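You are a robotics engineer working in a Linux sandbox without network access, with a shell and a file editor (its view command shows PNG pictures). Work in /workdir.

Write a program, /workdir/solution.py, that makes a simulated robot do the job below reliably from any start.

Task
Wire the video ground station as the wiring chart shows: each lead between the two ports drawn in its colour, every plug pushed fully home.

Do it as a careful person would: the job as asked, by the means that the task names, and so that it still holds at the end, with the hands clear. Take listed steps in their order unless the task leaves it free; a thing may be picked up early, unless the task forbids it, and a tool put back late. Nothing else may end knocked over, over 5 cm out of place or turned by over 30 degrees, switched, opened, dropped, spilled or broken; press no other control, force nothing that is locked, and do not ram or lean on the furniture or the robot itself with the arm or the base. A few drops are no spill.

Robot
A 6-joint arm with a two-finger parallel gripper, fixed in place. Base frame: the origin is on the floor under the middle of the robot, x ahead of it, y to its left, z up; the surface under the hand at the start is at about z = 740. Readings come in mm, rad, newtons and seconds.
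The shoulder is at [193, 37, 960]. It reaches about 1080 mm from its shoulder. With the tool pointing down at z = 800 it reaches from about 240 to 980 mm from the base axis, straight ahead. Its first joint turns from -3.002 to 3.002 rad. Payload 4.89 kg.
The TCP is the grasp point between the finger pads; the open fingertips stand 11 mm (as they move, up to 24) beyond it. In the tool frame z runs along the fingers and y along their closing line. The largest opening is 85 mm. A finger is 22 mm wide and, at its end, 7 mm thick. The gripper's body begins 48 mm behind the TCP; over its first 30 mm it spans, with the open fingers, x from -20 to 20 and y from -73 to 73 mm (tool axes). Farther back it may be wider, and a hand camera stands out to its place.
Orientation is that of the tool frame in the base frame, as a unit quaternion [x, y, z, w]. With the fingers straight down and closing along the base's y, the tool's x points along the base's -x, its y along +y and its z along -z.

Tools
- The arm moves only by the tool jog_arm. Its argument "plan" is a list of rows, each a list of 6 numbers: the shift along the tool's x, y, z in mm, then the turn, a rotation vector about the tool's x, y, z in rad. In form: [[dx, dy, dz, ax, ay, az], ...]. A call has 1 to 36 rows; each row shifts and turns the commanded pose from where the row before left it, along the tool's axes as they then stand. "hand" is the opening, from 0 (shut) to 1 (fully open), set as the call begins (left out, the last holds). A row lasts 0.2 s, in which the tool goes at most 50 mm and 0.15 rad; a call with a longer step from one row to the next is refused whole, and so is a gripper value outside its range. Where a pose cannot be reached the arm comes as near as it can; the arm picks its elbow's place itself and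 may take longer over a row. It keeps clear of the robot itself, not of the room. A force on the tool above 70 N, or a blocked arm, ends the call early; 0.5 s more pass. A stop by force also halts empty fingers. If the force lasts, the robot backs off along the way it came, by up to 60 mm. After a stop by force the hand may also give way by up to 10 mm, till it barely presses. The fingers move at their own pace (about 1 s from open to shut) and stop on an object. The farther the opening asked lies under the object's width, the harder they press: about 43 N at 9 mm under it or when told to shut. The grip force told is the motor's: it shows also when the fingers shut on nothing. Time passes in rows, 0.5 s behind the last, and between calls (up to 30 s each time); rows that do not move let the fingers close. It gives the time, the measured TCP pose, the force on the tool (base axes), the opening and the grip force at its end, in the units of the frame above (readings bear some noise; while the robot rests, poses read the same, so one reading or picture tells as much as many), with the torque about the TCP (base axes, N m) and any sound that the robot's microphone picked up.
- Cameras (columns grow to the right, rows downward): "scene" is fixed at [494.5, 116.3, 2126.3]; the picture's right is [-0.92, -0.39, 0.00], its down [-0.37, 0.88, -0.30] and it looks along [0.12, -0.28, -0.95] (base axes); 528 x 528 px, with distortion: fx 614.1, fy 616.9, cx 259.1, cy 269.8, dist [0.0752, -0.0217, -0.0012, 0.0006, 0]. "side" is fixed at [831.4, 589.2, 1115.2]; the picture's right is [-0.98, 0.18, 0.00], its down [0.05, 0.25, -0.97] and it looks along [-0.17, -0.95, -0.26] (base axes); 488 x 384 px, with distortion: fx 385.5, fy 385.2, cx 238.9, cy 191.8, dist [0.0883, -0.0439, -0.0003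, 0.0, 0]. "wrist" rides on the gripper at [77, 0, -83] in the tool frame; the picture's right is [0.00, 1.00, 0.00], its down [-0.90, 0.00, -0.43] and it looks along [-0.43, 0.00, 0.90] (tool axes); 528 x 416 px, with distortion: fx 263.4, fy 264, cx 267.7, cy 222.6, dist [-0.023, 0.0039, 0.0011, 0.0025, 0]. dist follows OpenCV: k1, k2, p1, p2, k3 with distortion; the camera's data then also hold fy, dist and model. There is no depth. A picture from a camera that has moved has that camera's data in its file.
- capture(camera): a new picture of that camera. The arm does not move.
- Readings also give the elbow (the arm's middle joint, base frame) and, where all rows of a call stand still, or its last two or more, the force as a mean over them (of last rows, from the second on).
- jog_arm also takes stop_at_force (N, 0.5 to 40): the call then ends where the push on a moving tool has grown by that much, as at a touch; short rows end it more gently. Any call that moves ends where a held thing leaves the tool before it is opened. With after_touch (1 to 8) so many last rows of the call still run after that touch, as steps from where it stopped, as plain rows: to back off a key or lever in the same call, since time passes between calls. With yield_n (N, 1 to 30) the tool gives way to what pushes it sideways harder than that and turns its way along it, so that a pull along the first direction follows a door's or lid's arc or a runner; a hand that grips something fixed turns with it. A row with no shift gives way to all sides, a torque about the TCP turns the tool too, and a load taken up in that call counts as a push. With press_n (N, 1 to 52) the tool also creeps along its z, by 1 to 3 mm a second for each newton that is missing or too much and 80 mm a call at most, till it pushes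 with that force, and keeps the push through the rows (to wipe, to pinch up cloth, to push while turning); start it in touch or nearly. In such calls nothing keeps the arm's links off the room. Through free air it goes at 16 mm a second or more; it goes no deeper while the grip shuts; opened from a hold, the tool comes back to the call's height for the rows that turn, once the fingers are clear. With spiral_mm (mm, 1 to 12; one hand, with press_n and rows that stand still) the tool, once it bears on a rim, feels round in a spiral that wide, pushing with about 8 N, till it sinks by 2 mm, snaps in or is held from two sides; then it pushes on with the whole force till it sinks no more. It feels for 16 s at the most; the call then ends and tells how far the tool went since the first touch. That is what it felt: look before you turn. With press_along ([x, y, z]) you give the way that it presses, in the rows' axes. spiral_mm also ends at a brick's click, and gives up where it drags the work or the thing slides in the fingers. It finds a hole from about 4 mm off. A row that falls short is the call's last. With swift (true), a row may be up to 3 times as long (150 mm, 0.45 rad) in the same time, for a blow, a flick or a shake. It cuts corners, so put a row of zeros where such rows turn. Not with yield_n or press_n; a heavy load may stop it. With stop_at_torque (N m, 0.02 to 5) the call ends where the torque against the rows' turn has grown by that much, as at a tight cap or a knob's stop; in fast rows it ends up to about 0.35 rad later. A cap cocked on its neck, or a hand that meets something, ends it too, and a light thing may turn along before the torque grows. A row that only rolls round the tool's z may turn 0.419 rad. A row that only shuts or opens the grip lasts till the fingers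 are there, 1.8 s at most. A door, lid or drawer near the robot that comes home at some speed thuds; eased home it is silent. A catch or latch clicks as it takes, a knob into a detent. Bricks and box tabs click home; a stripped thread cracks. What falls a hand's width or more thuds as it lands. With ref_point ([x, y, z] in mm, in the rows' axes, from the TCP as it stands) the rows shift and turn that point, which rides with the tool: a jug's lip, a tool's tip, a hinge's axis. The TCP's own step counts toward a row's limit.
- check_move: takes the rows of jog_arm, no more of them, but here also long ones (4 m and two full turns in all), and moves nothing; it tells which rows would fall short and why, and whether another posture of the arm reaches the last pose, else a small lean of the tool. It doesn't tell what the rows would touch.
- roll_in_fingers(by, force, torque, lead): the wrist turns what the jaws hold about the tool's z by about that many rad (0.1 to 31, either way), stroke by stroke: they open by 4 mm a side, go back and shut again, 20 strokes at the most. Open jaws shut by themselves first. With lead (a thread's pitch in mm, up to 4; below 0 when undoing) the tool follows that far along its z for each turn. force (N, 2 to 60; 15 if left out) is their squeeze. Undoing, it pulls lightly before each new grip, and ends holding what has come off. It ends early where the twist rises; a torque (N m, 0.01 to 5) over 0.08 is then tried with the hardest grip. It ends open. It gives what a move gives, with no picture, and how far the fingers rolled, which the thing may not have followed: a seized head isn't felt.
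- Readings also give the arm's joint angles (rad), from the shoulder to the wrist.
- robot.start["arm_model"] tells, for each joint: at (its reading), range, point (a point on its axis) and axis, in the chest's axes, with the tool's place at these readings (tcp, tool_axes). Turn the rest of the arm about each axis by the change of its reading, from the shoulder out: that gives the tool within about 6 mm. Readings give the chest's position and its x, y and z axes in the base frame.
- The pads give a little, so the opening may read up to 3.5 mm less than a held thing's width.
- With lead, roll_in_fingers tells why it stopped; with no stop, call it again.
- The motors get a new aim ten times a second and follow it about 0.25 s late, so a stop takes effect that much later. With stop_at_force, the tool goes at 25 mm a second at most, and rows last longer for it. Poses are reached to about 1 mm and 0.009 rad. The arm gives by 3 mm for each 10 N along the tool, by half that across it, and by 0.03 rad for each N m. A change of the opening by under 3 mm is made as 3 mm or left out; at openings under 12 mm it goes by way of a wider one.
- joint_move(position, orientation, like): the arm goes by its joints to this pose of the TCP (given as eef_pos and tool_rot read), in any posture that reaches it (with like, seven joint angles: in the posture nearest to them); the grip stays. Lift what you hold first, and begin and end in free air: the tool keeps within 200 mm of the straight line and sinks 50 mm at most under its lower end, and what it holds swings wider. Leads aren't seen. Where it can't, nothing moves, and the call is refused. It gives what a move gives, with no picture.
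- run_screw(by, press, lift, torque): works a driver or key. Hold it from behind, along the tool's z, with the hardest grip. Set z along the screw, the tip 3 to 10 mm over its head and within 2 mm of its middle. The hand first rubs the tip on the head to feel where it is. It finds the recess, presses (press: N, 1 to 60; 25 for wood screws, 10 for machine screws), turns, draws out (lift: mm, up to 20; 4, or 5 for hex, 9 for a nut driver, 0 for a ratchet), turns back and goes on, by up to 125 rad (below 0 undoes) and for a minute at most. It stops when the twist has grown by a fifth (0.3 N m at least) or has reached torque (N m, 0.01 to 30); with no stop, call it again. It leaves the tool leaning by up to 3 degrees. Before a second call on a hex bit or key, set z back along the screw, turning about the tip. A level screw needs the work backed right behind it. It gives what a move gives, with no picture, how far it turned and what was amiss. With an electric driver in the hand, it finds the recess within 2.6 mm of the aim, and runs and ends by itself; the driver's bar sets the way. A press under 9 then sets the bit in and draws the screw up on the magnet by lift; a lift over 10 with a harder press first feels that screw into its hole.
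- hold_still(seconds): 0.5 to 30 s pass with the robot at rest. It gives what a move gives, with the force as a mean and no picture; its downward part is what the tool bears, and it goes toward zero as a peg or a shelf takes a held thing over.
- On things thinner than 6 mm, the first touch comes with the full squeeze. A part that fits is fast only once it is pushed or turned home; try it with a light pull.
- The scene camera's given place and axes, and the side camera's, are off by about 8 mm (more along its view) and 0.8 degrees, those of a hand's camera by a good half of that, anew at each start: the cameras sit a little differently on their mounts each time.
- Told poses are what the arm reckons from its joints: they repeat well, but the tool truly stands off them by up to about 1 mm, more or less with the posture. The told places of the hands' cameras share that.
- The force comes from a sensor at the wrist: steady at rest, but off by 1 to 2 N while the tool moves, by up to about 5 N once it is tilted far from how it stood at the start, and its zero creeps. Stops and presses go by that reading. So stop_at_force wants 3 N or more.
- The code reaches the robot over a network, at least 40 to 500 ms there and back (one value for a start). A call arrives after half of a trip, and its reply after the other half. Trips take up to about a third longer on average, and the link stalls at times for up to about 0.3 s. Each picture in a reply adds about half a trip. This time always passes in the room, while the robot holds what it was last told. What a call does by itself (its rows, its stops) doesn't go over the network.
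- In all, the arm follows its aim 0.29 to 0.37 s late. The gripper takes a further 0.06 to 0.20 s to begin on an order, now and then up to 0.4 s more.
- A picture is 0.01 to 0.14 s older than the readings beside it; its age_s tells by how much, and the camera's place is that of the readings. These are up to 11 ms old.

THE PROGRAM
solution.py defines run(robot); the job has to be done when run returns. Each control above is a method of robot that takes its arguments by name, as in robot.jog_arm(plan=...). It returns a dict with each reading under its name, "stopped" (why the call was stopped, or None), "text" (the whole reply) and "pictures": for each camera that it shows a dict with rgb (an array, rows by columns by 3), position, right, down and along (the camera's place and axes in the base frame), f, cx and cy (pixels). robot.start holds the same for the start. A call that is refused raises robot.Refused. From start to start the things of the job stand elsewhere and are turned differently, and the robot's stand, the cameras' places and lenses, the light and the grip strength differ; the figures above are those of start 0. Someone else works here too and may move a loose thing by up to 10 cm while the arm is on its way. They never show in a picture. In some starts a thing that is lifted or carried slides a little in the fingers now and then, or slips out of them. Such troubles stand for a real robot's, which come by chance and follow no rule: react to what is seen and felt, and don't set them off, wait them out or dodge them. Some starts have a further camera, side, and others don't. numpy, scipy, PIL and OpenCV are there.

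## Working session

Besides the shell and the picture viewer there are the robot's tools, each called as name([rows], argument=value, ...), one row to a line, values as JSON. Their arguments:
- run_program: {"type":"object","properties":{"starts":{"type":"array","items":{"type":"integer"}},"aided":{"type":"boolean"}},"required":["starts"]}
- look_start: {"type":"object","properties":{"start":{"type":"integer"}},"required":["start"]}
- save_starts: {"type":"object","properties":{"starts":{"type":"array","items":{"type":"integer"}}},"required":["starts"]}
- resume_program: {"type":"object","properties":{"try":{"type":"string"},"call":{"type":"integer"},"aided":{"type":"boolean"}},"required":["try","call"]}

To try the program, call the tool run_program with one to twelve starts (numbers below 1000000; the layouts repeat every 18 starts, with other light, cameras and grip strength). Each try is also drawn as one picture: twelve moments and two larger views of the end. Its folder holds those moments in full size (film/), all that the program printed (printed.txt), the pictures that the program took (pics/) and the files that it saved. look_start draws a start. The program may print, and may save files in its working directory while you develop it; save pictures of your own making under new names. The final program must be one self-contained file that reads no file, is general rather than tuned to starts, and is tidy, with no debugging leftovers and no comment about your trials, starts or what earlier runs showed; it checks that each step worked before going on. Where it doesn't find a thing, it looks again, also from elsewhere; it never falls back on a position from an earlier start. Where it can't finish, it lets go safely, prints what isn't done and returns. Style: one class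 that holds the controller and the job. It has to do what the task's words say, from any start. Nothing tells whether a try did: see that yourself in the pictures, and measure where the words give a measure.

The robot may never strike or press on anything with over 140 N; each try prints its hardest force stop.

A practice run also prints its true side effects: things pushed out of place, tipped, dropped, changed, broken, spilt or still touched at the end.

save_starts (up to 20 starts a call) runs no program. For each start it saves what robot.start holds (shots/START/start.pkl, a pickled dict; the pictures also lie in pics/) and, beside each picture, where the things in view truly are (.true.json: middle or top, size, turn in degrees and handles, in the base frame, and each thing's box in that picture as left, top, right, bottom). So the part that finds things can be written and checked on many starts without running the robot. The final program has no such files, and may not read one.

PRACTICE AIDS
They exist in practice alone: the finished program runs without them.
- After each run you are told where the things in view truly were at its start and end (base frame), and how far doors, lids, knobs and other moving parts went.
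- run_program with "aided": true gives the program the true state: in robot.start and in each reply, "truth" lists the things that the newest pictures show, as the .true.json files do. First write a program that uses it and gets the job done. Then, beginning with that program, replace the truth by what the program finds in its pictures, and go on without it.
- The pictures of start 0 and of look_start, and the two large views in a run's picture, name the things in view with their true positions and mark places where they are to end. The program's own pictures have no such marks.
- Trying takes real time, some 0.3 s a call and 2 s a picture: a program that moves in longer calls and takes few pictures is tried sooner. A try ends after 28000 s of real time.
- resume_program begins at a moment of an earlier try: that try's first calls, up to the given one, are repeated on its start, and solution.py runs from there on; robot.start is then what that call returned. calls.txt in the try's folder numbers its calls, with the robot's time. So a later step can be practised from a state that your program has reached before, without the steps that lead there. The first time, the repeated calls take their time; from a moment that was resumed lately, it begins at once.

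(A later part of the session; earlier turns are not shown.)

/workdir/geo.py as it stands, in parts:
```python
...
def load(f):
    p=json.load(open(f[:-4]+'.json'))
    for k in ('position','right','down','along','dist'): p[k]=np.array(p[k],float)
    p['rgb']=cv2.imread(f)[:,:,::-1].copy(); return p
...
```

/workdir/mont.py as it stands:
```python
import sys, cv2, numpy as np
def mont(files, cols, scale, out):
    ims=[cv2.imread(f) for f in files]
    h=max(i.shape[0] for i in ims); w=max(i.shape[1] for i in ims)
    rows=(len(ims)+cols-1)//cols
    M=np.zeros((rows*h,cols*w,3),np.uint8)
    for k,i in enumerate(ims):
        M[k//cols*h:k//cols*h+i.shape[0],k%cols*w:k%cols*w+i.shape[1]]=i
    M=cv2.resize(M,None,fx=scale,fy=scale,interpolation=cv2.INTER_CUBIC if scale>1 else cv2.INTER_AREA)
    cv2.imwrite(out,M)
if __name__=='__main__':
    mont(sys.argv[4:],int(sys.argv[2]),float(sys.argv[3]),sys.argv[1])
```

```bash
cd /workdir; grep -v "^  pre" runs/005_start0/printed.txt | cut -c1-260 | sed 's/the force on the tool changed by.*a/F /'
```

```text
yellow 0 0 depth 3.4 y -0.2 z -0.0  F 3.7 -0.6 -1.1 None  15.4
yellow 1 0 depth 3.6 y 0.3 z -0.1  F 4.5 -2.2 1.3 None  21.2
yellow 2 0 depth 1.5 y 0.9 z -0.5  F 1.8 -2.0 0.2 None stopped in row 12: F l 27.0
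yellow 3 0 depth -0.0 y 4.1 z 0.9  F 2.1 0.1 -0.3 None stopped in row 12: F l 32.8
yellow -1 0 depth 3.9 y -0.2 z -0.2  F 4.2 1.8 1.1 None  38.6
yellow -2 0 depth 3.7 y -0.2 z -0.4  F 4.8 3.5 1.1 None  44.3
yellow -3 0 depth -0.2 y -2.6 z 0.3  F 1.4 0.1 -0.1 None stopped in row 11: F l 49.8
yellow 0 1 depth 3.6 y 0.2 z -0.0  F 4.2 0.0 -0.5 None  55.6
yellow 0 2 depth 3.5 y 0.1 z -0.1  F 4.0 1.1 -1.7 None  61.4
yellow 0 3 depth 2.5 y -0.2 z 0.4  F 3.5 1.2 -3.1 None  67.2
yellow 0 -1 depth 0.9 y 0.1 z -0.9  F 0.4 0.1 -0.1 None stopped in row 12: F l 73.0
yellow 0 -2 depth -0.2 y -0.5 z -2.8  F 1.1 0.2 -0.6 None stopped in row 11: F l 78.4
yellow 0 -3 depth -0.0 y 0.1 z -2.4  F 1.7 -0.1 0.0 None stopped in row 11: F l 83.9
   cap 0 [([685.0, -293.0, 774.0], -135.0, 89), ([490.0, -385.0, 746.0], 164.0, 90)]
spiral depth 10.9 y 1.0 z 1.3  F 1.4 0.7 -0.1 None stopped in row 10: it sank and bears again, or is held from two sides; the commanded pose is now the measured one 94.1
clock: 94.1
eef_pos: [695.8, -302.3, 796.2]
tool_rot: [0.387, 0.921, 0.002, -0.039]
force: [-0.5, 1.5, -0.1]
mean force: [-7.39, 7.22, 1.24]
torque: [-0.18, -0.14, 0.02]
width: 13.0
grip_force: 43.5
joint angles: [-0.63, 0.75, 0.0, 1.435, 2.108, 1.585, 0.164]
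elbow: [298.0, -165.0, 1271.0]
joints allow a turn about the tool's z of: [2.793, -3.142]
the tool went since the first touch: [6.3, -8.9, -0.8]
chest position: [-0.1, 0.1, 959.9]
chest axes: [[1.0, -0.0001, 0.0], [0.0001, 1.0, 0.0], [0.0, 0.0, 1.0]]
stopped in row 10: it sank and bears again, or is held from two sides; the commanded pose is now the measured one
   cap 1 [([698.0, -306.0, 777.0], -135.0, 86), ([490.0, -385.0, 746.0], 164.0, 90)]
push depth 14.2 y 0.3 z 0.3  F 17.3 -2.7 0.4 snap  96.8
pull depth 14.3 y 0.2 z 0.2  F 14.6 -1.8 0.0 None  98.3
pull depth 14.2 y 0.3 z 0.2  F 12.0 -2.0 -0.8 None  99.8
pull depth 14.2 y 0.3 z 0.1  F 11.9 -2.1 -0.5 None  101.2
pull depth 14.2 y 0.3 z 0.1  F 9.2 -2.7 -1.2 None  102.7
pull depth 14.1 y 0.2 z -0.0  F 5.4 -1.3 -2.3 None  104.2
   cap 2 [([701.0, -310.0, 776.0], -135.0, 90), ([490.0, -385.0, 746.0], 164.0, 90)]
push depth 15.3 y 0.3 z -0.5  F 1.3 0.6 1.6 None stopped in row 12: F l 107.7
   cap 3 [([701.0, -310.0, 776.0], -135.0, 90), ([490.0, -385.0, 746.0], 164.0, 90)]
purple 0 0 depth 3.5 y 0.0 z -1.4  F 6.4 -0.9 -1.0 None  125.7
purple 1 0 depth 3.3 y 0.0 z -1.3  F 6.2 -3.2 -0.7 None  131.1
purple 2 0 depth 3.3 y 0.3 z -1.3  F 7.0 -4.7 0.0 None  136.4
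purple 3 0 depth 0.9 y 3.0 z -0.1  F 1.4 -0.1 -0.1 None stopped in row 11: F l 141.7
purple -1 0 depth 3.1 y 0.0 z -1.4  F 5.7 1.7 -1.3 None  147.0
purple -2 0 depth 3.3 y -0.2 z -1.1  F 6.4 2.9 -1.0 None  152.4
purple -3 0 depth 2.9 y -0.4 z -1.3  F 7.4 5.5 -0.6 None  157.8
purple 0 1 depth 1.1 y -0.1 z -0.9  F 1.1 -2.0 -2.3 None stopped in row 11: F l 163.1
purple 0 2 depth 0.6 y 0.5 z 3.4  F 1.1 0.6 0.0 None stopped in row 11: F l 168.4
purple 0 3 depth 0.8 y 0.3 z 3.1  F 1.1 0.4 0.2 None stopped in row 11: F l 173.7
purple 0 -1 depth 3.3 y 0.1 z -1.1  F 6.9 0.7 -0.7 None  179.0
purple 0 -2 depth 3.4 y 0.2 z -1.6  F 7.1 0.3 1.6 None  184.3
purple 0 -3 depth 3.2 y 0.1 z -1.5  F 2.5 0.1 2.5 None stopped in row 11: F l 189.9
   cap 4 [([776.0, -208.0, 775.0], -134.0, 89), ([635.0, -266.0, 746.0], -170.0, 90)]
spiral depth 11.1 y 0.4 z -0.6  F 3.3 0.7 2.0 snap stopped in row 10: it sank and bears again, or is held from two sides; the commanded pose is now the measured one 198.6
clock: 198.6
eef_pos: [786.4, -216.9, 794.2]
tool_rot: [0.382, 0.924, 0.004, -0.028]
force: [-1.8, 2.8, 2.0]
mean force: [-7.15, 6.58, 2.16]
torque: [-0.17, -0.1, 0.0]
width: 11.2
grip_force: 42.5
joint angles: [-0.469, 0.857, 0.0, 1.241, 2.039, 1.567, 0.316]
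elbow: [349.9, -138.9, 1238.9]
joints allow a turn about the tool's z of: [2.618, -3.316]
the tool went since the first touch: [5.8, -8.4, 3.2]
chest position: [-0.1, 0.1, 959.9]
chest axes: [[1.0, -0.0002, 0.0001], [0.0002, 1.0, 0.0], [-0.0001, 0.0, 1.0]]
heard: snap
stopped in row 10: it sank and bears again, or is held from two sides; the commanded pose is now the measured one
   cap 5 [([788.0, -220.0, 777.0], -133.0, 87), ([635.0, -266.0, 746.0], -170.0, 90)]
push depth 10.6 y 0.0 z -1.1  F 4.1 1.1 0.4 None stopped in row 8: F lo 201.3
pull depth 10.0 y 0.0 z -1.7  F 1.9 0.1 -1.4 None  202.8
pull depth 10.0 y 0.0 z -1.7  F 2.1 0.0 -1.6 None  204.2
pull depth 10.0 y 0.1 z -1.7  F -1.8 -0.3 -3.0 None  205.7
pull depth 10.0 y 0.1 z -1.7  F -1.9 -0.4 -3.0 None  207.1
pull depth 9.9 y 0.0 z -1.8  F -6.2 1.3 -3.8 None  208.6
   cap 6 [([788.0, -220.0, 776.0], -135.0, 91), ([635.0, -266.0, 746.0], -170.0, 90)]
push depth 10.5 y 0.3 z -1.3  F 28.2 -5.4 3.5 None  212.5
   cap 7 [([788.0, -220.0, 776.0], -135.0, 89), ([635.0, -266.0, 746.0], -170.0, 90)]
```

```bash
cd /workdir; mkdir -p src; cat > src/a_base.py <<'E'
"""Wire the video ground station as the chart on the wall shows."""
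import itertools

import cv2
import numpy as np
from scipy.optimize import least_squares
from scipy.spatial.transform import Rotation

# All lengths are in mm, angles in rad and forces in N.
UP = np.array([0.0, 0.0, 1.0])
NOMINAL_TABLE = 740.0

# The station: where the ports lie along the row of devices, from the battery to the screen.
PORT_NAMES = ["battery OUT", "hub IN", "hub OUT 1", "hub OUT 2", "receiver POWER", "receiver VIDEO",
              "recorder POWER", "recorder IN", "recorder OUT", "screen VIDEO"]
PORT_ALONG = np.array([0.0, 81.0, 124.0, 167.0, 246.0, 292.0, 366.0, 409.0, 452.0, 544.0])
PORT_HEIGHT = 36.0
RING_RADIUS = 8.5
DEVICE_HEIGHT = 73.0


class GroundStationJob:
    """The arm's controller, its eyes and the wiring job."""

    def __init__(self, robot):
        self.robot = robot
        self.reading = robot.start
        self.arm = robot.start["arm_model"]
        self.aim = self.pose()
        self.table = NOMINAL_TABLE
        self.mount_error = np.zeros(6)
        camera = robot.start["pictures"]["wrist"]
        position, axes = self.pose()
        self.mount = (axes.T @ (camera["position"] - position), axes.T @ self.view_of(camera)["axes"])
        self.origin = self.along = self.inward = self.heading = self.ports = None

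    # ------------------------------------------------------------------ moving

    def pose(self):
        return np.array(self.reading["eef_pos"], float), Rotation.from_quat(self.reading["tool_rot"]).as_matrix()

    @staticmethod
    def level(angle):
        return np.array([np.cos(angle), np.sin(angle), 0.0])

    def hand_axes(self, heading, tilt=0.0, roll=0.0):
        """Tool axes with the fingers down and the hand camera looking along the heading."""
        ahead = self.level(heading)
        axes = np.column_stack([-ahead, np.cross(UP, ahead), -UP])
        return axes @ Rotation.from_euler("XY", [roll, -tilt]).as_matrix()

    def jog(self, rows, **options):
        """Run rows on the arm and keep track of the commanded pose."""
        self.reading = self.robot.jog_arm(plan=np.asarray(rows, float).tolist(), **options)
        position, axes = self.aim
        for row in rows:
            position = position + axes @ row[:3]
            axes = axes @ Rotation.from_rotvec(row[3:]).as_matrix()
        self.aim = self.pose() if self.reading["stopped"] else (position, axes)
        return not self.reading["stopped"]

    def move(self, *poses, step=40.0, rest=0, **options):
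        """Go through poses on straight lines; False if the arm was stopped on the way."""
        rows = []
        position, axes = self.aim
        for goal, goal_axes in poses:
            turn = Rotation.from_matrix(axes.T @ goal_axes).as_rotvec()
            count = int(np.ceil(max(np.linalg.norm(goal - position) / step, np.linalg.norm(turn) / 0.145, 1)))
            for _ in range(count):
                rows.append(np.r_[axes.T @ (goal - position), turn] / count)
                axes = axes @ Rotation.from_rotvec(turn / count).as_matrix()
            position = goal
        rows += [np.zeros(6)] * rest
        return all(self.jog(rows[k:k + 36], **options) for k in range(0, len(rows), 36))

    def can_reach(self, position, axes):
        """Whether the arm gets to this pose with its elbow still a little bent."""
        arm = self.arm
        chest = np.array(self.robot.start["chest position"], float)
        start, limits = np.array(arm["at"]), np.array(arm["range"])
        angles = np.array(self.reading["joint angles"], float)
        for _ in range(40):
            turn, shift, joints = np.eye(3), np.zeros(3), []
            for point, axis, change in zip(arm["point"], arm["axis"], angles - start):
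                joints.append((turn @ point + shift, turn @ axis))
                step = Rotation.from_rotvec(np.multiply(axis, change)).as_matrix()
                shift, turn = shift + turn @ (point - step @ point), turn @ step
            tcp = turn @ arm["tcp"] + shift
            twist = Rotation.from_matrix(axes @ (turn @ np.transpose(arm["tool_axes"])).T).as_rotvec()
            error = np.r_[position - chest - tcp, 300 * twist]
            if np.linalg.norm(error) < 0.5:
                return True
            slopes = np.array([np.r_[np.cross(axis, tcp - point), 300 * axis] for point, axis in joints])
            change = slopes @ np.linalg.solve(slopes.T @ slopes + 25 * np.eye(6), error)
            angles = np.clip(angles + change * min(1, 0.4 / np.abs(change).max()), limits[:, 0], limits[:, 1])
            angles[3] = max(angles[3], 0.3)
        return False

    def place(self, along, out, height):
        """A point given along the row of ports, out from the devices' faces and over the table."""
        return np.r_[(self.origin + along * self.along - out * self.inward)[:2], self.table + height]

    def station_coordinates(self, points):
        offset = points - self.origin
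        return offset @ self.along, -(offset @ self.inward), points[..., 2] - self.table

    def look_from(self, along, out, height, turn=0.0, tilt=0.0, hand=1.0):
        """Take a hand picture from this place, or from the nearest one that the arm reaches."""
        position, axes = self.place(along, out, height), self.hand_axes(self.heading + turn, tilt)
        for _ in range(20):
            if self.can_reach(position, axes):
                break
            position[:2] *= 0.98
        self.move((position, axes), step=48, hand=hand)
        return self.capture()

    # ------------------------------------------------------------------ cameras

    @staticmethod
    def view_of(picture):
        return {"rgb": picture["rgb"], "position": np.array(picture["position"], float),
                "axes": np.column_stack([picture["right"], picture["down"], picture["along"]]),
                "focal": np.array([picture["f"], picture.get("fy", picture["f"])]),
                "centre": np.array([picture["cx"], picture["cy"]]),
                "dist": np.array(picture.get("dist", np.zeros(5)), float)}

    def capture(self, camera="wrist"):
        view = self.view_of(self.robot.capture(camera=camera)["pictures"][camera])
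        if camera != "wrist":
            return view
        axes = view["axes"] @ self.mount[1].T
        view.update(told=(view["position"], view["axes"]), tool=(view["position"] - axes @ self.mount[0], axes),
                    opening=self.reading["width"])
        return self.remounted(view, self.mount_error)

    @staticmethod
    def remounted(view, error):
        """A hand camera's view, corrected for how the camera truly sits on its mount."""
        position, axes = view["told"]
        return {**view, "position": position + axes @ error[:3],
                "axes": axes @ Rotation.from_rotvec(error[3:]).as_matrix()}

    @staticmethod
    def project(view, points):
        local = (points - view["position"]) @ view["axes"]
        depth = np.maximum(local[..., 2], 1.0)
        x, y = local[..., 0] / depth, local[..., 1] / depth
        k1, k2, p1, p2, k3 = view["dist"]
        r2 = np.minimum(x * x + y * y, 2.5)
        gain = 1 + r2 * (k1 + r2 * (k2 + r2 * k3))
        bent = np.stack([x * gain + 2 * p1 * x * y + p2 * (r2 + 2 * x * x),
                         y * gain + p1 * (r2 + 2 * y * y) + 2 * p2 * x * y], -1)
        return bent * view["focal"] + view["centre"]

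    @staticmethod
    def meet(view, points, on, normal):
        """Where the camera's rays through these points meet a plane."""
        rays = points - view["position"]
        return view["position"] + rays * ((on - view["position"]) @ normal / (rays @ normal))[..., None]

    @staticmethod
    def grid(origin, right, down, columns, rows):
        return origin + columns[None, :, None] * right + rows[:, None, None] * down

    def sample(self, view, points, image=None):
        """What a view shows at a grid of points; 0 outside the picture."""
        image = view["rgb"] if image is None else image
        pixels = self.project(view, points).astype(np.float32)
        return cv2.remap(image.astype(np.float32), pixels, None, cv2.INTER_LINEAR)

E
cat > src/b_station.py <<'E'
    # ------------------------------------------------------------------ the station

    def set_station(self, origin, along):
        self.origin, self.along = origin, along / np.linalg.norm(along)
        self.inward = np.cross(UP, self.along)
        self.heading = np.arctan2(self.inward[1], self.inward[0])

    def spot_station(self, view):
        """Rough places of the station: an orange hub with a blue receiver beside it, nearest first."""
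        cell = 5.0
        span = np.arange(-1300, 1300, cell)
        points = self.grid((self.table + DEVICE_HEIGHT) * UP, np.eye(3)[0], np.eye(3)[1], span, span)
        image = cv2.GaussianBlur(self.sample(view, points), (0, 0), 1.0) + 2

        def blobs(mask, least, most):
            mask = cv2.morphologyEx(mask.astype(np.uint8), cv2.MORPH_OPEN, np.ones((7, 7)))
            count, labels = cv2.connectedComponents(mask)
            return [points[labels == k].mean(0) for k in range(1, count)
                    if least < (labels == k).sum() * cell ** 2 < most]

        red, green, blue = np.moveaxis(image, -1, 0)
        found = []
        for hub in blobs((red > 1.55 * green) & (green > 1.25 * blue) & (red > 3 * blue), 6000, 24000):
            around = np.linalg.norm(points - hub, axis=-1) < 200
            blueness = np.log(blue / red)
            navy = around & (blueness > np.median(blueness[around]) + 0.35)
            for receiver in blobs(navy, 2500, 16000):
                gap = np.linalg.norm(receiver - hub)
                if 115 < gap < 180:
                    along = (receiver - hub) / gap
                    found.append((hub - PORT_ALONG[2] * along - 35 * np.cross(UP, along), along))
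        return sorted(found, key=lambda guess: np.linalg.norm(guess[0] + PORT_ALONG[5] * guess[1]))

    def ring_likeness(self, view, points, cell):
        """How much each point of a grid on the devices' faces looks like the middle of a port's ring."""
        span = np.arange(-12, 12.1, cell)
        radius = np.hypot(*np.meshgrid(span, span))
        ring = cv2.GaussianBlur(((radius < RING_RADIUS) & (radius > 2.8)).astype(np.float32), (0, 0), 0.7 / cell)
        image = np.sqrt(self.sample(view, points, view["rgb"].min(2)))
        border = len(span) // 2
        return np.pad(cv2.matchTemplate(image, ring, cv2.TM_CCOEFF_NORMED), border)

    def match_row(self, view):
        """Fit the row of ports to the rings that a view shows; False if they aren't there."""
        points = self.grid(self.place(0, 0, PORT_HEIGHT), self.along, UP, np.arange(-120, 670.0), np.arange(-70, 70.0))
        likeness = self.ring_likeness(view, points, 1.0)
        peaks = (likeness > 0.55) & (likeness == cv2.dilate(likeness, np.ones((13, 13))))
        rings = self.meet(view, points[peaks], (self.table + PORT_HEIGHT) * UP, UP)
        weights, best, matches = likeness[peaks] ** 2, 0, []
        for (a, first), (b, second) in itertools.permutations(enumerate(rings), 2):
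            gap = np.linalg.norm(second - first)
            along = (second - first) / gap
            if gap < 150 or along @ self.along < 0.95:
                continue
            for i, j in np.argwhere(np.abs(PORT_ALONG - PORT_ALONG[:, None] - gap) < 0.04 * gap):
                row = first + np.outer(PORT_ALONG - PORT_ALONG[i], along) * gap / (PORT_ALONG[j] - PORT_ALONG[i])
                misses = np.linalg.norm(row[:, None] - rings, axis=-1)
                fits = [(k, m.argmin()) for k, m in enumerate(misses) if m.min() < 5]
                score = sum(weights[m] for _, m in fits)
                if score > best:
                    best, matches = score, fits
        if len(matches) < 6:
            return False
        ports, seen = np.transpose(matches)
        along = np.polyfit(PORT_ALONG[ports], rings[seen], 1)[0]
        along /= np.linalg.norm(along)
        self.set_station(rings[seen].mean(0) - PORT_ALONG[ports].mean() * along, along)
        self.ports = self.origin + np.outer(PORT_ALONG, self.along)
        return True

    def find_station(self):
        view = self.view_of(self.robot.start["pictures"]["scene"])
        for swing in (0.5, -1.0, 0.5, 0.0):
            for origin, along in self.spot_station(view):
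                self.set_station(origin, along)
                for out, height, tilt in ((210, 220, 0.4), (260, 250, 0.55)):
                    wide = self.look_from(270, out, height, tilt=tilt)
                    if self.match_row(wide):
                        return wide
            position = Rotation.from_rotvec(swing * UP).apply(self.aim[0])
            position = np.r_[position[:2] * 480 / np.linalg.norm(position[:2]), self.table + 330]
            self.move((position, self.hand_axes(np.arctan2(position[1], position[0]))))
            view = self.capture("scene")
        raise RuntimeError("the ground station was not found")

    def find_ring(self, view, near, reach):
        """The middle of the port's ring that a view shows near a point of the faces, or None."""
        span = np.arange(-reach - 12, reach + 12.1, 0.5)
        points = self.grid(near, self.along, UP, span, span)
        likeness = self.ring_likeness(view, points, 0.5)
        if likeness.max() < 0.72:
            return None
        middle = points[np.unravel_index(likeness.argmax(), likeness.shape)]
        angles = np.linspace(0, 2 * np.pi, 36, endpoint=False)
        spokes = np.outer(np.cos(angles), self.along) + np.outer(np.sin(angles), UP)
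        radii = np.linspace(5.5, 11.5, 25)
        for _ in range(2):
            profiles = self.sample(view, middle + spokes[:, None] * radii[:, None], view["rgb"].min(2))
            inside, outside = profiles[:, :5].mean(1), profiles[:, -5:].mean(1)
            shares = (profiles - outside[:, None]) / np.maximum(inside - outside, 1)[:, None]
            edges = radii[0] + 0.25 * (np.clip(shares, -0.2, 1.2).sum(1) - 0.5)
            fit = least_squares(lambda c: edges - c[0] * np.cos(angles) - c[1] * np.sin(angles) - c[2],
                                [0, 0, RING_RADIUS], loss="cauchy", f_scale=0.2)
            middle = middle + fit.x[0] * self.along + fit.x[1] * UP
        return middle if (np.abs(fit.fun) < 0.6).mean() > 0.8 else None

    def fit_ports(self, views):
        """Solve for the ports and the hand camera's mounting error; gives how often each port was seen."""
        for reach in (9, 4):
            seen = []
            for view in views:
                true = self.remounted(view, self.mount_error)
                rings = {k: self.find_ring(true, port, reach) for k, port in enumerate(self.ports)}
                rings = {k: self.project(true, ring) for k, ring in rings.items() if ring is not None}
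                if rings:
                    seen.append((view, list(rings), np.array(list(rings.values()))))

            def misfit(x):
                ports, wobble = x[6:36].reshape(10, 3), x[36:].reshape(-1, 3)
                parts = [x[:3] / 4, x[3:6] / 0.008, wobble.ravel() / 0.25, (ports - self.ports).ravel() / 10,
                         (ports[:, 2] - ports[:, 2].mean()) / 0.3,
                         [(ports[:, 2].mean() - self.table - PORT_HEIGHT) / 0.5]]
                for (view, indices, pixels), shift in zip(seen, wobble):
                    true = self.remounted(view, x[:6])
                    parts.append((self.project(true, ports[indices] + shift) - pixels).ravel() / 0.15)
                return np.concatenate(parts)

            start = np.r_[self.mount_error, self.ports.ravel(), np.zeros(3 * len(seen))]
            fit = least_squares(misfit, start, loss="soft_l1", x_scale="jac", max_nfev=25)
            self.mount_error, self.ports = fit.x[:6], fit.x[6:36].reshape(10, 3)
            along = np.polyfit(PORT_ALONG, self.ports * [1, 1, 0], 1)[0]
            self.set_station(self.ports.mean(0) - PORT_ALONG.mean() * along, along)
        self.fit = fit #DEV
        return np.bincount([k for _, indices, _ in seen for k in indices], minlength=10)

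    def survey(self):
        """Find every port to a fraction of a millimetre."""
        views = [self.find_station()]
        views.append(self.look_from(80, 120, 110, tilt=0.3))
        views.append(self.look_from(250, 55, 125, turn=0.9))
        views.append(self.look_from(270, 130, 80, tilt=0.3))
        views.append(self.look_from(290, 55, 125, turn=-0.9))
        views.append(self.look_from(480, 110, 110, tilt=0.25))
        sightings = self.fit_ports(views)
        print('sightings', sightings, 'mount', self.mount_error.round(4), 'cost', self.fit.cost, 'heading', np.degrees(self.heading)) #DEV
        print('ports', self.ports[0].round(1), np.round(self.station_coordinates(self.ports), 1)) #DEV
        for out, height in ((90, 100), (140, 130)):
            if sightings.min() < 2:
                views += [self.look_from(PORT_ALONG[k], out, height, tilt=0.2) for k in np.flatnonzero(sightings < 2)]
                sightings = self.fit_ports(views)
        if sightings.min() < 2:
            raise RuntimeError(f"the port {PORT_NAMES[sightings.argmin()]} was not found")

E
cat > src/z_collect.py <<'E'
    def run(self):
        self.survey()
        self.look_from(430, 110, 220, tilt=-0.15)
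        self.look_from(110, 110, 220, tilt=-0.15)
        self.look_from(272, 130, 260, tilt=1.1)
        self.look_from(272, 130, 260, tilt=0.8)
        for t in [t for t in self.robot.start['truth'] if 'plug' in t['name']][1::2]:
            h = np.radians(t['yaw'] + 90)
            a, o, _ = self.station_coordinates(np.array(t['centre']) + 30 * self.level(h))
            self.look_from(a, o, 110, turn=h - self.heading, tilt=-0.0)


def run(robot):
    GroundStationJob(robot).run()
E
cat > src/harness.py <<'E'


_run = run


def run(robot):
    import pickle, time, traceback
    log = []

    class Spy:
        start = robot.start
        Refused = robot.Refused

        def __getattr__(self, name):
            def call(**kw):
                r = getattr(robot, name)(**kw)
                log.append((name, kw, r))
                if name == 'jog_arm' and (r['stopped'] and 'as much as was asked' not in r['stopped'] or r.get('heard')):
                    print('    [%d] %.0fs' % (len(log), r['clock']), r['stopped'], r.get('heard'))
                return r
            return call
    spy = Spy()
    spy.log = log
    try:
        _run(spy)
    finally:
        pickle.dump((robot.start, log), open('log.pkl', 'wb'))
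        print('cpu', time.process_time())
E
cat src/a_base.py src/b_station.py src/z_collect.py src/harness.py > solution.py
cat > t5.py <<'E'
import pickle, numpy as np, time
import solution as S
class R: pass
for s in range(18):
    r=R(); r.start=pickle.load(open(f'shots/{s}/start.pkl','rb'))
    j=S.GroundStationJob(r); t=time.time()
    g=j.spot_station(j.view_of(r.start['pictures']['scene']))
    print(s,[(o.round(),round(np.degrees(np.arctan2(a[1],a[0])))) for o,a in g],round(time.time()-t,2),j.mount[0].round(1))
t=time.time()
print([j.can_reach(np.array([x,-180,795.]),j.hand_axes(-.78)) for x in range(900,1000,10)],time.time()-t)
print(j.hand_axes(0,0.3,0),j.hand_axes(0,0,0.3))
E
python3 t5.py
```

```text
0 [(array([ 236., -793.,  813.]), 46), (array([ 919., -113.,  813.]), -136)] 0.15 [ 76.7   0.1 -83.4]
1 [(array([ 422., -678.,  813.]), -164), (array([ 249., -858.,  813.]), 45), (array([ 970., -226.,  813.]), -139)] 0.1 [ 76.7   0.2 -83.5]
2 [(array([ 997., -203.,  813.]), -140)] 0.07 [ 76.9   0.5 -83.5]
3 [(array([ 203., -804.,  813.]), 45), (array([ 915., -178.,  813.]), -135)] 0.09 [ 77.5  -0.1 -83.5]
4 [(array([ 130., -812.,  813.]), 43), (array([ 865., -195.,  813.]), -140)] 0.12 [ 77.4  -0.2 -83.5]
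5 [(array([ 800., -197.,  813.]), -139), (array([  73., -844.,  813.]), 42)] 0.1 [ 77.1   0.1 -83.5]
6 [(array([ 777., -181.,  813.]), -136)] 0.09 [ 76.3   0.1 -83.4]
7 [(array([ 915., -186.,  813.]), -137)] 0.08 [ 77.    0.5 -83.2]
8 [(array([ 983., -200.,  813.]), -139)] 0.1 [ 77.    0.4 -83.2]
9 [(array([ 889., -147.,  813.]), -137)] 0.08 [ 77.3   0.  -83.7]
10 [(array([ 956., -230.,  813.]), -138)] 0.08 [ 77.   -0.2 -83.6]
11 [(array([ 785., -187.,  813.]), -136), (array([  85., -837.,  813.]), 45)] 0.12 [ 76.9  -0.2 -83.5]
12 [(array([ 920., -194.,  813.]), -139)] 0.07 [ 76.9   0.3 -83.4]
13 [(array([ 903., -125.,  813.]), -136), (array([ 306., -789.,  813.]), -178)] 0.11 [ 77.1  -0.2 -83.6]
14 [(array([ 931., -253.,  813.]), -138)] 0.1 [ 76.7  -0.  -83.5]
15 [(array([ 891., -237.,  813.]), -139)] 0.09 [ 76.9   0.1 -83.6]
16 [(array([ 196., -730.,  813.]), 46), (array([ 922., -116.,  813.]), -139), (array([ 151., -561.,  813.]), -104)] 0.12 [ 77.1   0.  -83.4]
17 [(array([ 854., -270.,  813.]), -138)] 0.09 [ 76.5   0.3 -83.5]
[True, True, True, True, True, True, False, False, False, False] 0.17007923126220703
[[-0.95533649  0.          0.29552021]
 [ 0.          1.          0.        ]
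 [-0.29552021  0.         -0.95533649]] [[-1.          0.          0.        ]
 [ 0.          0.95533649 -0.29552021]
 [ 0.         -0.29552021 -0.95533649]]
```

```bash
cd /workdir; python3 - <<'E'
s=open('src/b_station.py').read()
s=s.replace("navy = around & (blueness > np.median(blueness[around]) + 0.35)","navy = around & (blueness > max(np.median(blueness[around]) + 0.35, -0.1)) & (blue > 0.95 * green)")
s=s.replace("""                if 115 < gap < 180:
                    along = (receiver - hub) / gap
                    found.append""","""                along = (receiver - hub) / gap
                if 115 < gap < 180 and np.cross(UP, along) @ hub > 0:
                    found.append""")
open('src/b_station.py','w').write(s)
E
cat src/a_base.py src/b_station.py src/z_collect.py src/harness.py > solution.py; python3 t5.py | head -18
```

```text
0 [(array([ 919., -113.,  813.]), -136)] 0.1 [ 76.7   0.1 -83.4]
1 [(array([ 423., -680.,  813.]), -165), (array([ 970., -226.,  813.]), -139)] 0.09 [ 76.7   0.2 -83.5]
2 [(array([ 997., -203.,  813.]), -140)] 0.07 [ 76.9   0.5 -83.5]
3 [(array([ 915., -178.,  813.]), -135)] 0.09 [ 77.5  -0.1 -83.5]
4 [(array([ 865., -195.,  813.]), -140)] 0.1 [ 77.4  -0.2 -83.5]
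5 [(array([ 800., -197.,  813.]), -139)] 0.09 [ 77.1   0.1 -83.5]
6 [(array([ 777., -181.,  813.]), -136)] 0.09 [ 76.3   0.1 -83.4]
7 [(array([ 915., -186.,  813.]), -137)] 0.07 [ 77.    0.5 -83.2]
8 [(array([ 983., -200.,  813.]), -139)] 0.09 [ 77.    0.4 -83.2]
9 [(array([ 889., -147.,  813.]), -137)] 0.07 [ 77.3   0.  -83.7]
10 [(array([ 956., -230.,  813.]), -138)] 0.07 [ 77.   -0.2 -83.6]
11 [(array([ 785., -187.,  813.]), -136)] 0.11 [ 76.9  -0.2 -83.5]
12 [(array([ 920., -194.,  813.]), -139)] 0.07 [ 76.9   0.3 -83.4]
13 [(array([ 903., -125.,  813.]), -136)] 0.1 [ 77.1  -0.2 -83.6]
14 [(array([ 931., -253.,  813.]), -138)] 0.09 [ 76.7  -0.  -83.5]
15 [(array([ 891., -237.,  813.]), -139)] 0.09 [ 76.9   0.1 -83.6]
16 [(array([ 922., -116.,  813.]), -139), (array([ 152., -561.,  813.]), -104)] 0.11 [ 77.1   0.  -83.4]
17 [(array([ 854., -270.,  813.]), -138)] 0.09 [ 76.5   0.3 -83.5]
```

run_program(starts=[0,1,2,4], aided=true)

```text
start 0: the program ran to its end; ended at 38 s after 30 calls; force stops 0; side effects: none; picture: runs/006_start0/film.png
truly, at the start (base frame, mm): red lead middle [706.0, -25.0, 743.0]; red plug middle [794.0, -79.0, 746.0], turned -144.0 degrees; red plug middle [729.0, -126.0, 746.0], turned -145.0 degrees; green lead middle [692.0, -89.0, 742.0]; green plug middle [789.0, -124.0, 746.0], turned -132.0 degrees; green plug middle [735.0, -183.0, 746.0], turned -132.0 degrees; purple lead middle [545.0, -205.0, 742.0]; purple plug middle [647.0, -189.0, 746.0], turned -104.0 degrees; purple plug middle [628.0, -267.0, 746.0], turned -104.0 degrees; yellow lead middle [440.0, -290.0, 742.0]; yellow plug middle [538.0, -329.0, 746.0], turned -134.0 degrees; yellow plug middle [483.0, -387.0, 746.0], turned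 -134.0 degrees; white lead middle [324.0, -353.0, 742.0]; white plug middle [413.0, -409.0, 746.0], turned -145.0 degrees; white plug middle [348.0, -455.0, 746.0], turned -145.0 degrees
truly, at the end (base frame, mm): red lead middle [706.0, -25.0, 743.0]; red plug middle [794.0, -79.0, 746.0], turned -144.0 degrees; red plug middle [729.0, -126.0, 746.0], turned -145.0 degrees; green lead middle [692.0, -89.0, 742.0]; green plug middle [789.0, -124.0, 746.0], turned -132.0 degrees; green plug middle [735.0, -183.0, 746.0], turned -132.0 degrees; purple lead middle [545.0, -205.0, 742.0]; purple plug middle [647.0, -189.0, 746.0], turned -104.0 degrees; purple plug middle [628.0, -267.0, 746.0], turned -104.0 degrees; yellow lead middle [440.0, -290.0, 742.0]; yellow plug middle [538.0, -329.0, 746.0], turned -134.0 degrees; yellow plug middle [483.0, -387.0, 746.0], turned -134.0 degrees; white lead middle [324.0, -353.0, 742.0]; white plug middle [413.0, -409.0, 746.0], turned -145.0 degrees; white plug middle [348.0, -455.0, 746.0], turned -145.0 degrees; landing pad middle [167.0, -705.0, 741.0], its own corners [[174.0, -475.0, 741.0], [-60.0, -703.0, 741.0], [174.0, -936.0, 741.0], [225.0, -730.0, 741.0]], 88% lying open
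sightings [2 4 3 3 5 6 3 4 4 2] mount [-0.4593 -2.1872  1.7748  0.0023 -0.0035 -0.0094] cost 5.485421339261886 heading -44.928873089237285
ports [ 916.8 -109.9  775.8] [[-6.000e-01  8.130e+01  1.242e+02  1.672e+02  2.461e+02  2.921e+02
   3.661e+02  4.090e+02  4.520e+02  5.439e+02]
 [ 1.000e-01 -0.000e+00  0.000e+00 -1.000e-01 -1.000e-01 -1.000e-01
   0.000e+00  0.000e+00  0.000e+00  1.000e-01]
 [ 3.580e+01  3.570e+01  3.580e+01  3.580e+01  3.570e+01  3.570e+01
   3.570e+01  3.580e+01  3.580e+01  3.580e+01]]
cpu 4.280135771

start 1: the program ran to its end; ended at 57 s after 36 calls; force stops 0; side effects: none; picture: runs/006_start1/film.png
truly, at the start (base frame, mm): red lead middle [788.0, -63.0, 742.0]; red plug middle [879.0, -110.0, 746.0], turned -139.0 degrees; red plug middle [819.0, -162.0, 746.0], turned -143.0 degrees; green lead middle [713.0, -148.0, 742.0]; green plug middle [788.0, -220.0, 746.0], turned -157.0 degrees; green plug middle [714.0, -250.0, 746.0], turned -157.0 degrees; purple lead middle [732.0, -234.0, 743.0]; purple plug middle [807.0, -312.0, 746.0], turned -166.0 degrees; purple plug middle [730.0, -332.0, 746.0], turned -166.0 degrees; yellow lead middle [522.0, -351.0, 742.0]; yellow plug middle [605.0, -417.0, 746.0], turned -151.0 degrees; yellow plug middle [535.0, -456.0, 746.0], turned -151.0 degrees; white lead middle [490.0, -497.0, 742.0]; white plug middle [600.0, -511.0, 746.0], turned -127.0 degrees; white plug middle [553.0, -575.0, 746.0], turned -127.0 degrees
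truly, at the end (base frame, mm): red lead middle [788.0, -63.0, 742.0]; red plug middle [879.0, -110.0, 746.0], turned -139.0 degrees; red plug middle [819.0, -162.0, 746.0], turned -143.0 degrees; green lead middle [713.0, -148.0, 742.0]; green plug middle [788.0, -220.0, 746.0], turned -157.0 degrees; green plug middle [714.0, -250.0, 746.0], turned -157.0 degrees; purple lead middle [732.0, -234.0, 743.0]; purple plug middle [807.0, -312.0, 746.0], turned -166.0 degrees; purple plug middle [730.0, -332.0, 746.0], turned -166.0 degrees; yellow lead middle [522.0, -351.0, 742.0]; yellow plug middle [605.0, -417.0, 746.0], turned -151.0 degrees; yellow plug middle [535.0, -456.0, 746.0], turned -151.0 degrees; white lead middle [490.0, -497.0, 742.0]; white plug middle [600.0, -511.0, 746.0], turned -127.0 degrees; white plug middle [553.0, -575.0, 746.0], turned -127.0 degrees; white filament spool middle [792.0, -516.0, 453.0], turned 45.0 degrees
sightings [1 4 3 3 5 6 3 3 3 2] mount [-9.2600e-02  9.0090e-01 -4.1464e+00 -1.2000e-03 -1.5500e-02 -7.0000e-04] cost 5.918376999157376 heading -44.97080336894735
ports [ 951.9 -216.4  775.8] [[-7.000e-01  8.130e+01  1.243e+02  1.673e+02  2.462e+02  2.922e+02
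   3.660e+02  4.092e+02  4.521e+02  5.439e+02]
 [ 1.000e-01  0.000e+00 -1.000e-01 -0.000e+00 -1.000e-01 -1.000e-01
   0.000e+00  0.000e+00  1.000e-01 -0.000e+00]
 [ 3.580e+01  3.590e+01  3.580e+01  3.590e+01  3.580e+01  3.580e+01
   3.580e+01  3.590e+01  3.590e+01  3.580e+01]]
cpu 7.909142481

start 2: the program ran to its end; ended at 46 s after 32 calls; force stops 0; side effects: none; picture: runs/006_start2/film.png
truly, at the start (base frame, mm): red lead middle [954.0, -32.0, 742.0]; red plug middle [1019.0, -113.0, 746.0], turned -164.0 degrees; red plug middle [942.0, -135.0, 746.0], turned -164.0 degrees; green lead middle [735.0, -202.0, 742.0]; green plug middle [836.0, -222.0, 746.0], turned -124.0 degrees; green plug middle [792.0, -288.0, 746.0], turned -124.0 degrees; purple lead middle [640.0, -304.0, 742.0]; purple plug middle [738.0, -332.0, 746.0], turned -126.0 degrees; purple plug middle [691.0, -396.0, 746.0], turned -126.0 degrees; yellow lead middle [520.0, -338.0, 742.0]; yellow plug middle [623.0, -360.0, 746.0], turned -124.0 degrees; yellow plug middle [578.0, -426.0, 746.0], turned -124.0 degrees; white lead middle [466.0, -447.0, 742.0]; white plug middle [520.0, -538.0, 746.0], turned -172.0 degrees; white plug middle [440.0, -550.0, 746.0], turned -172.0 degrees
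truly, at the end (base frame, mm): red lead middle [954.0, -32.0, 742.0]; red plug middle [1019.0, -113.0, 746.0], turned -164.0 degrees; red plug middle [942.0, -135.0, 746.0], turned -164.0 degrees; green lead middle [735.0, -202.0, 742.0]; green plug middle [836.0, -222.0, 746.0], turned -124.0 degrees; green plug middle [792.0, -288.0, 746.0], turned -124.0 degrees; purple lead middle [640.0, -304.0, 742.0]; purple plug middle [738.0, -332.0, 746.0], turned -126.0 degrees; purple plug middle [691.0, -396.0, 746.0], turned -126.0 degrees; yellow lead middle [520.0, -338.0, 742.0]; yellow plug middle [623.0, -360.0, 746.0], turned -124.0 degrees; yellow plug middle [578.0, -426.0, 746.0], turned -124.0 degrees; white lead middle [466.0, -447.0, 742.0]; white plug middle [520.0, -538.0, 746.0], turned -172.0 degrees; white plug middle [440.0, -550.0, 746.0], turned -172.0 degrees; landing pad middle [238.0, -775.0, 741.0], its own corners [[245.0, -545.0, 741.0], [10.0, -774.0, 741.0], [245.0, -1006.0, 741.0], [296.0, -801.0, 741.0]], 88% lying open
sightings [1 4 4 3 5 6 3 4 4 2] mount [ 1.1537 -1.8579  0.4809  0.0041  0.007  -0.0034] cost 6.966578194554959 heading -45.0150708403509
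ports [ 987.3 -180.4  775.6] [[-6.000e-01  8.130e+01  1.242e+02  1.672e+02  2.463e+02  2.923e+02
   3.662e+02  4.091e+02  4.521e+02  5.439e+02]
 [ 2.000e-01 -0.000e+00 -1.000e-01 -1.000e-01 -1.000e-01 -1.000e-01
  -0.000e+00  0.000e+00  1.000e-01  1.000e-01]
 [ 3.560e+01  3.560e+01  3.560e+01  3.560e+01  3.550e+01  3.560e+01
   3.560e+01  3.570e+01  3.570e+01  3.570e+01]]
cpu 8.400524887

start 4: the program ran to its end; ended at 48 s after 32 calls; force stops 0; side effects: none; picture: runs/006_start4/film.png
truly, at the start (base frame, mm): red lead middle [716.0, -33.0, 742.0]; red plug middle [812.0, -70.0, 746.0], turned -134.0 degrees; red plug middle [757.0, -127.0, 746.0], turned -134.0 degrees; green lead middle [629.0, -182.0, 742.0]; green plug middle [730.0, -206.0, 746.0], turned -126.0 degrees; green plug middle [683.0, -270.0, 746.0], turned -126.0 degrees; purple lead middle [483.0, -211.0, 743.0]; purple plug middle [569.0, -269.0, 746.0], turned -147.0 degrees; purple plug middle [501.0, -312.0, 746.0], turned -147.0 degrees; yellow lead middle [508.0, -303.0, 742.0]; yellow plug middle [599.0, -357.0, 746.0], turned -143.0 degrees; yellow plug middle [535.0, -406.0, 746.0], turned -143.0 degrees; white lead middle [354.0, -318.0, 742.0]; white plug middle [428.0, -393.0, 746.0], turned -157.0 degrees; white plug middle [354.0, -423.0, 746.0], turned -157.0 degrees
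truly, at the end (base frame, mm): red lead middle [716.0, -33.0, 742.0]; red plug middle [812.0, -70.0, 746.0], turned -134.0 degrees; red plug middle [757.0, -127.0, 746.0], turned -134.0 degrees; green lead middle [629.0, -182.0, 742.0]; green plug middle [730.0, -206.0, 746.0], turned -126.0 degrees; green plug middle [683.0, -270.0, 746.0], turned -126.0 degrees; purple lead middle [483.0, -211.0, 743.0]; purple plug middle [569.0, -269.0, 746.0], turned -147.0 degrees; purple plug middle [501.0, -312.0, 746.0], turned -147.0 degrees; yellow lead middle [508.0, -303.0, 742.0]; yellow plug middle [599.0, -357.0, 746.0], turned -143.0 degrees; yellow plug middle [535.0, -406.0, 746.0], turned -143.0 degrees; white lead middle [354.0, -318.0, 742.0]; white plug middle [428.0, -393.0, 746.0], turned -157.0 degrees; white plug middle [354.0, -423.0, 746.0], turned -157.0 degrees; landing pad middle [96.0, -775.0, 741.0], its own corners [[103.0, -545.0, 741.0], [-131.0, -774.0, 741.0], [103.0, -1006.0, 741.0], [154.0, -801.0, 741.0]], 88% lying open
sightings [1 2 2 2 5 5 3 3 2 2] mount [ 2.30040e+00  2.88560e+00 -1.10593e+01 -5.40000e-03  1.00000e-04
  6.20000e-03] cost 15.45990582306847 heading -44.892365305030395
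ports [ 843.8 -180.   776. ] [[-5.000e-01  8.160e+01  1.245e+02  1.675e+02  2.465e+02  2.926e+02
   3.666e+02  4.098e+02  4.530e+02  5.451e+02]
 [ 2.000e-01 -1.000e-01 -1.000e-01 -1.000e-01 -1.000e-01 -1.000e-01
   1.000e-01  2.000e-01 -0.000e+00  0.000e+00]
 [ 3.600e+01  3.610e+01  3.600e+01  3.600e+01  3.600e+01  3.600e+01
   3.600e+01  3.610e+01  3.590e+01  3.580e+01]]
cpu 8.09992995
```

```bash
cd /workdir; ls runs; tail -n 12 runs/00[6-9]*/printed.txt
```

```text
002_start0
003_start0
004_start0
005_start0
006_start0
006_start1
006_start2
006_start4
==> runs/006_start0/printed.txt <==
sightings [2 4 3 3 5 6 3 4 4 2] mount [-0.4593 -2.1872  1.7748  0.0023 -0.0035 -0.0094] cost 5.485421339261886 heading -44.928873089237285
ports [ 916.8 -109.9  775.8] [[-6.000e-01  8.130e+01  1.242e+02  1.672e+02  2.461e+02  2.921e+02
   3.661e+02  4.090e+02  4.520e+02  5.439e+02]
 [ 1.000e-01 -0.000e+00  0.000e+00 -1.000e-01 -1.000e-01 -1.000e-01
   0.000e+00  0.000e+00  0.000e+00  1.000e-01]
 [ 3.580e+01  3.570e+01  3.580e+01  3.580e+01  3.570e+01  3.570e+01
   3.570e+01  3.580e+01  3.580e+01  3.580e+01]]
cpu 4.280135771

==> runs/006_start1/printed.txt <==
sightings [1 4 3 3 5 6 3 3 3 2] mount [-9.2600e-02  9.0090e-01 -4.1464e+00 -1.2000e-03 -1.5500e-02 -7.0000e-04] cost 5.918376999157376 heading -44.97080336894735
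ports [ 951.9 -216.4  775.8] [[-7.000e-01  8.130e+01  1.243e+02  1.673e+02  2.462e+02  2.922e+02
   3.660e+02  4.092e+02  4.521e+02  5.439e+02]
 [ 1.000e-01  0.000e+00 -1.000e-01 -0.000e+00 -1.000e-01 -1.000e-01
   0.000e+00  0.000e+00  1.000e-01 -0.000e+00]
 [ 3.580e+01  3.590e+01  3.580e+01  3.590e+01  3.580e+01  3.580e+01
   3.580e+01  3.590e+01  3.590e+01  3.580e+01]]
cpu 7.909142481

==> runs/006_start2/printed.txt <==
sightings [1 4 4 3 5 6 3 4 4 2] mount [ 1.1537 -1.8579  0.4809  0.0041  0.007  -0.0034] cost 6.966578194554959 heading -45.0150708403509
ports [ 987.3 -180.4  775.6] [[-6.000e-01  8.130e+01  1.242e+02  1.672e+02  2.463e+02  2.923e+02
   3.662e+02  4.091e+02  4.521e+02  5.439e+02]
 [ 2.000e-01 -0.000e+00 -1.000e-01 -1.000e-01 -1.000e-01 -1.000e-01
  -0.000e+00  0.000e+00  1.000e-01  1.000e-01]
 [ 3.560e+01  3.560e+01  3.560e+01  3.560e+01  3.550e+01  3.560e+01
   3.560e+01  3.570e+01  3.570e+01  3.570e+01]]
cpu 8.400524887

==> runs/006_start4/printed.txt <==
sightings [1 2 2 2 5 5 3 3 2 2] mount [ 2.30040e+00  2.88560e+00 -1.10593e+01 -5.40000e-03  1.00000e-04
  6.20000e-03] cost 15.45990582306847 heading -44.892365305030395
ports [ 843.8 -180.   776. ] [[-5.000e-01  8.160e+01  1.245e+02  1.675e+02  2.465e+02  2.926e+02
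   3.666e+02  4.098e+02  4.530e+02  5.451e+02]
 [ 2.000e-01 -1.000e-01 -1.000e-01 -1.000e-01 -1.000e-01 -1.000e-01
   1.000e-01  2.000e-01 -0.000e+00  0.000e+00]
 [ 3.600e+01  3.610e+01  3.600e+01  3.600e+01  3.600e+01  3.600e+01
   3.600e+01  3.610e+01  3.590e+01  3.580e+01]]
cpu 8.09992995
```

```bash
cd /workdir; python3 mont.py v/a.png 4 0.9 $(ls runs/006_start4/pics/*wrist.png | tail -n +2)
```

```text
(no output)
```

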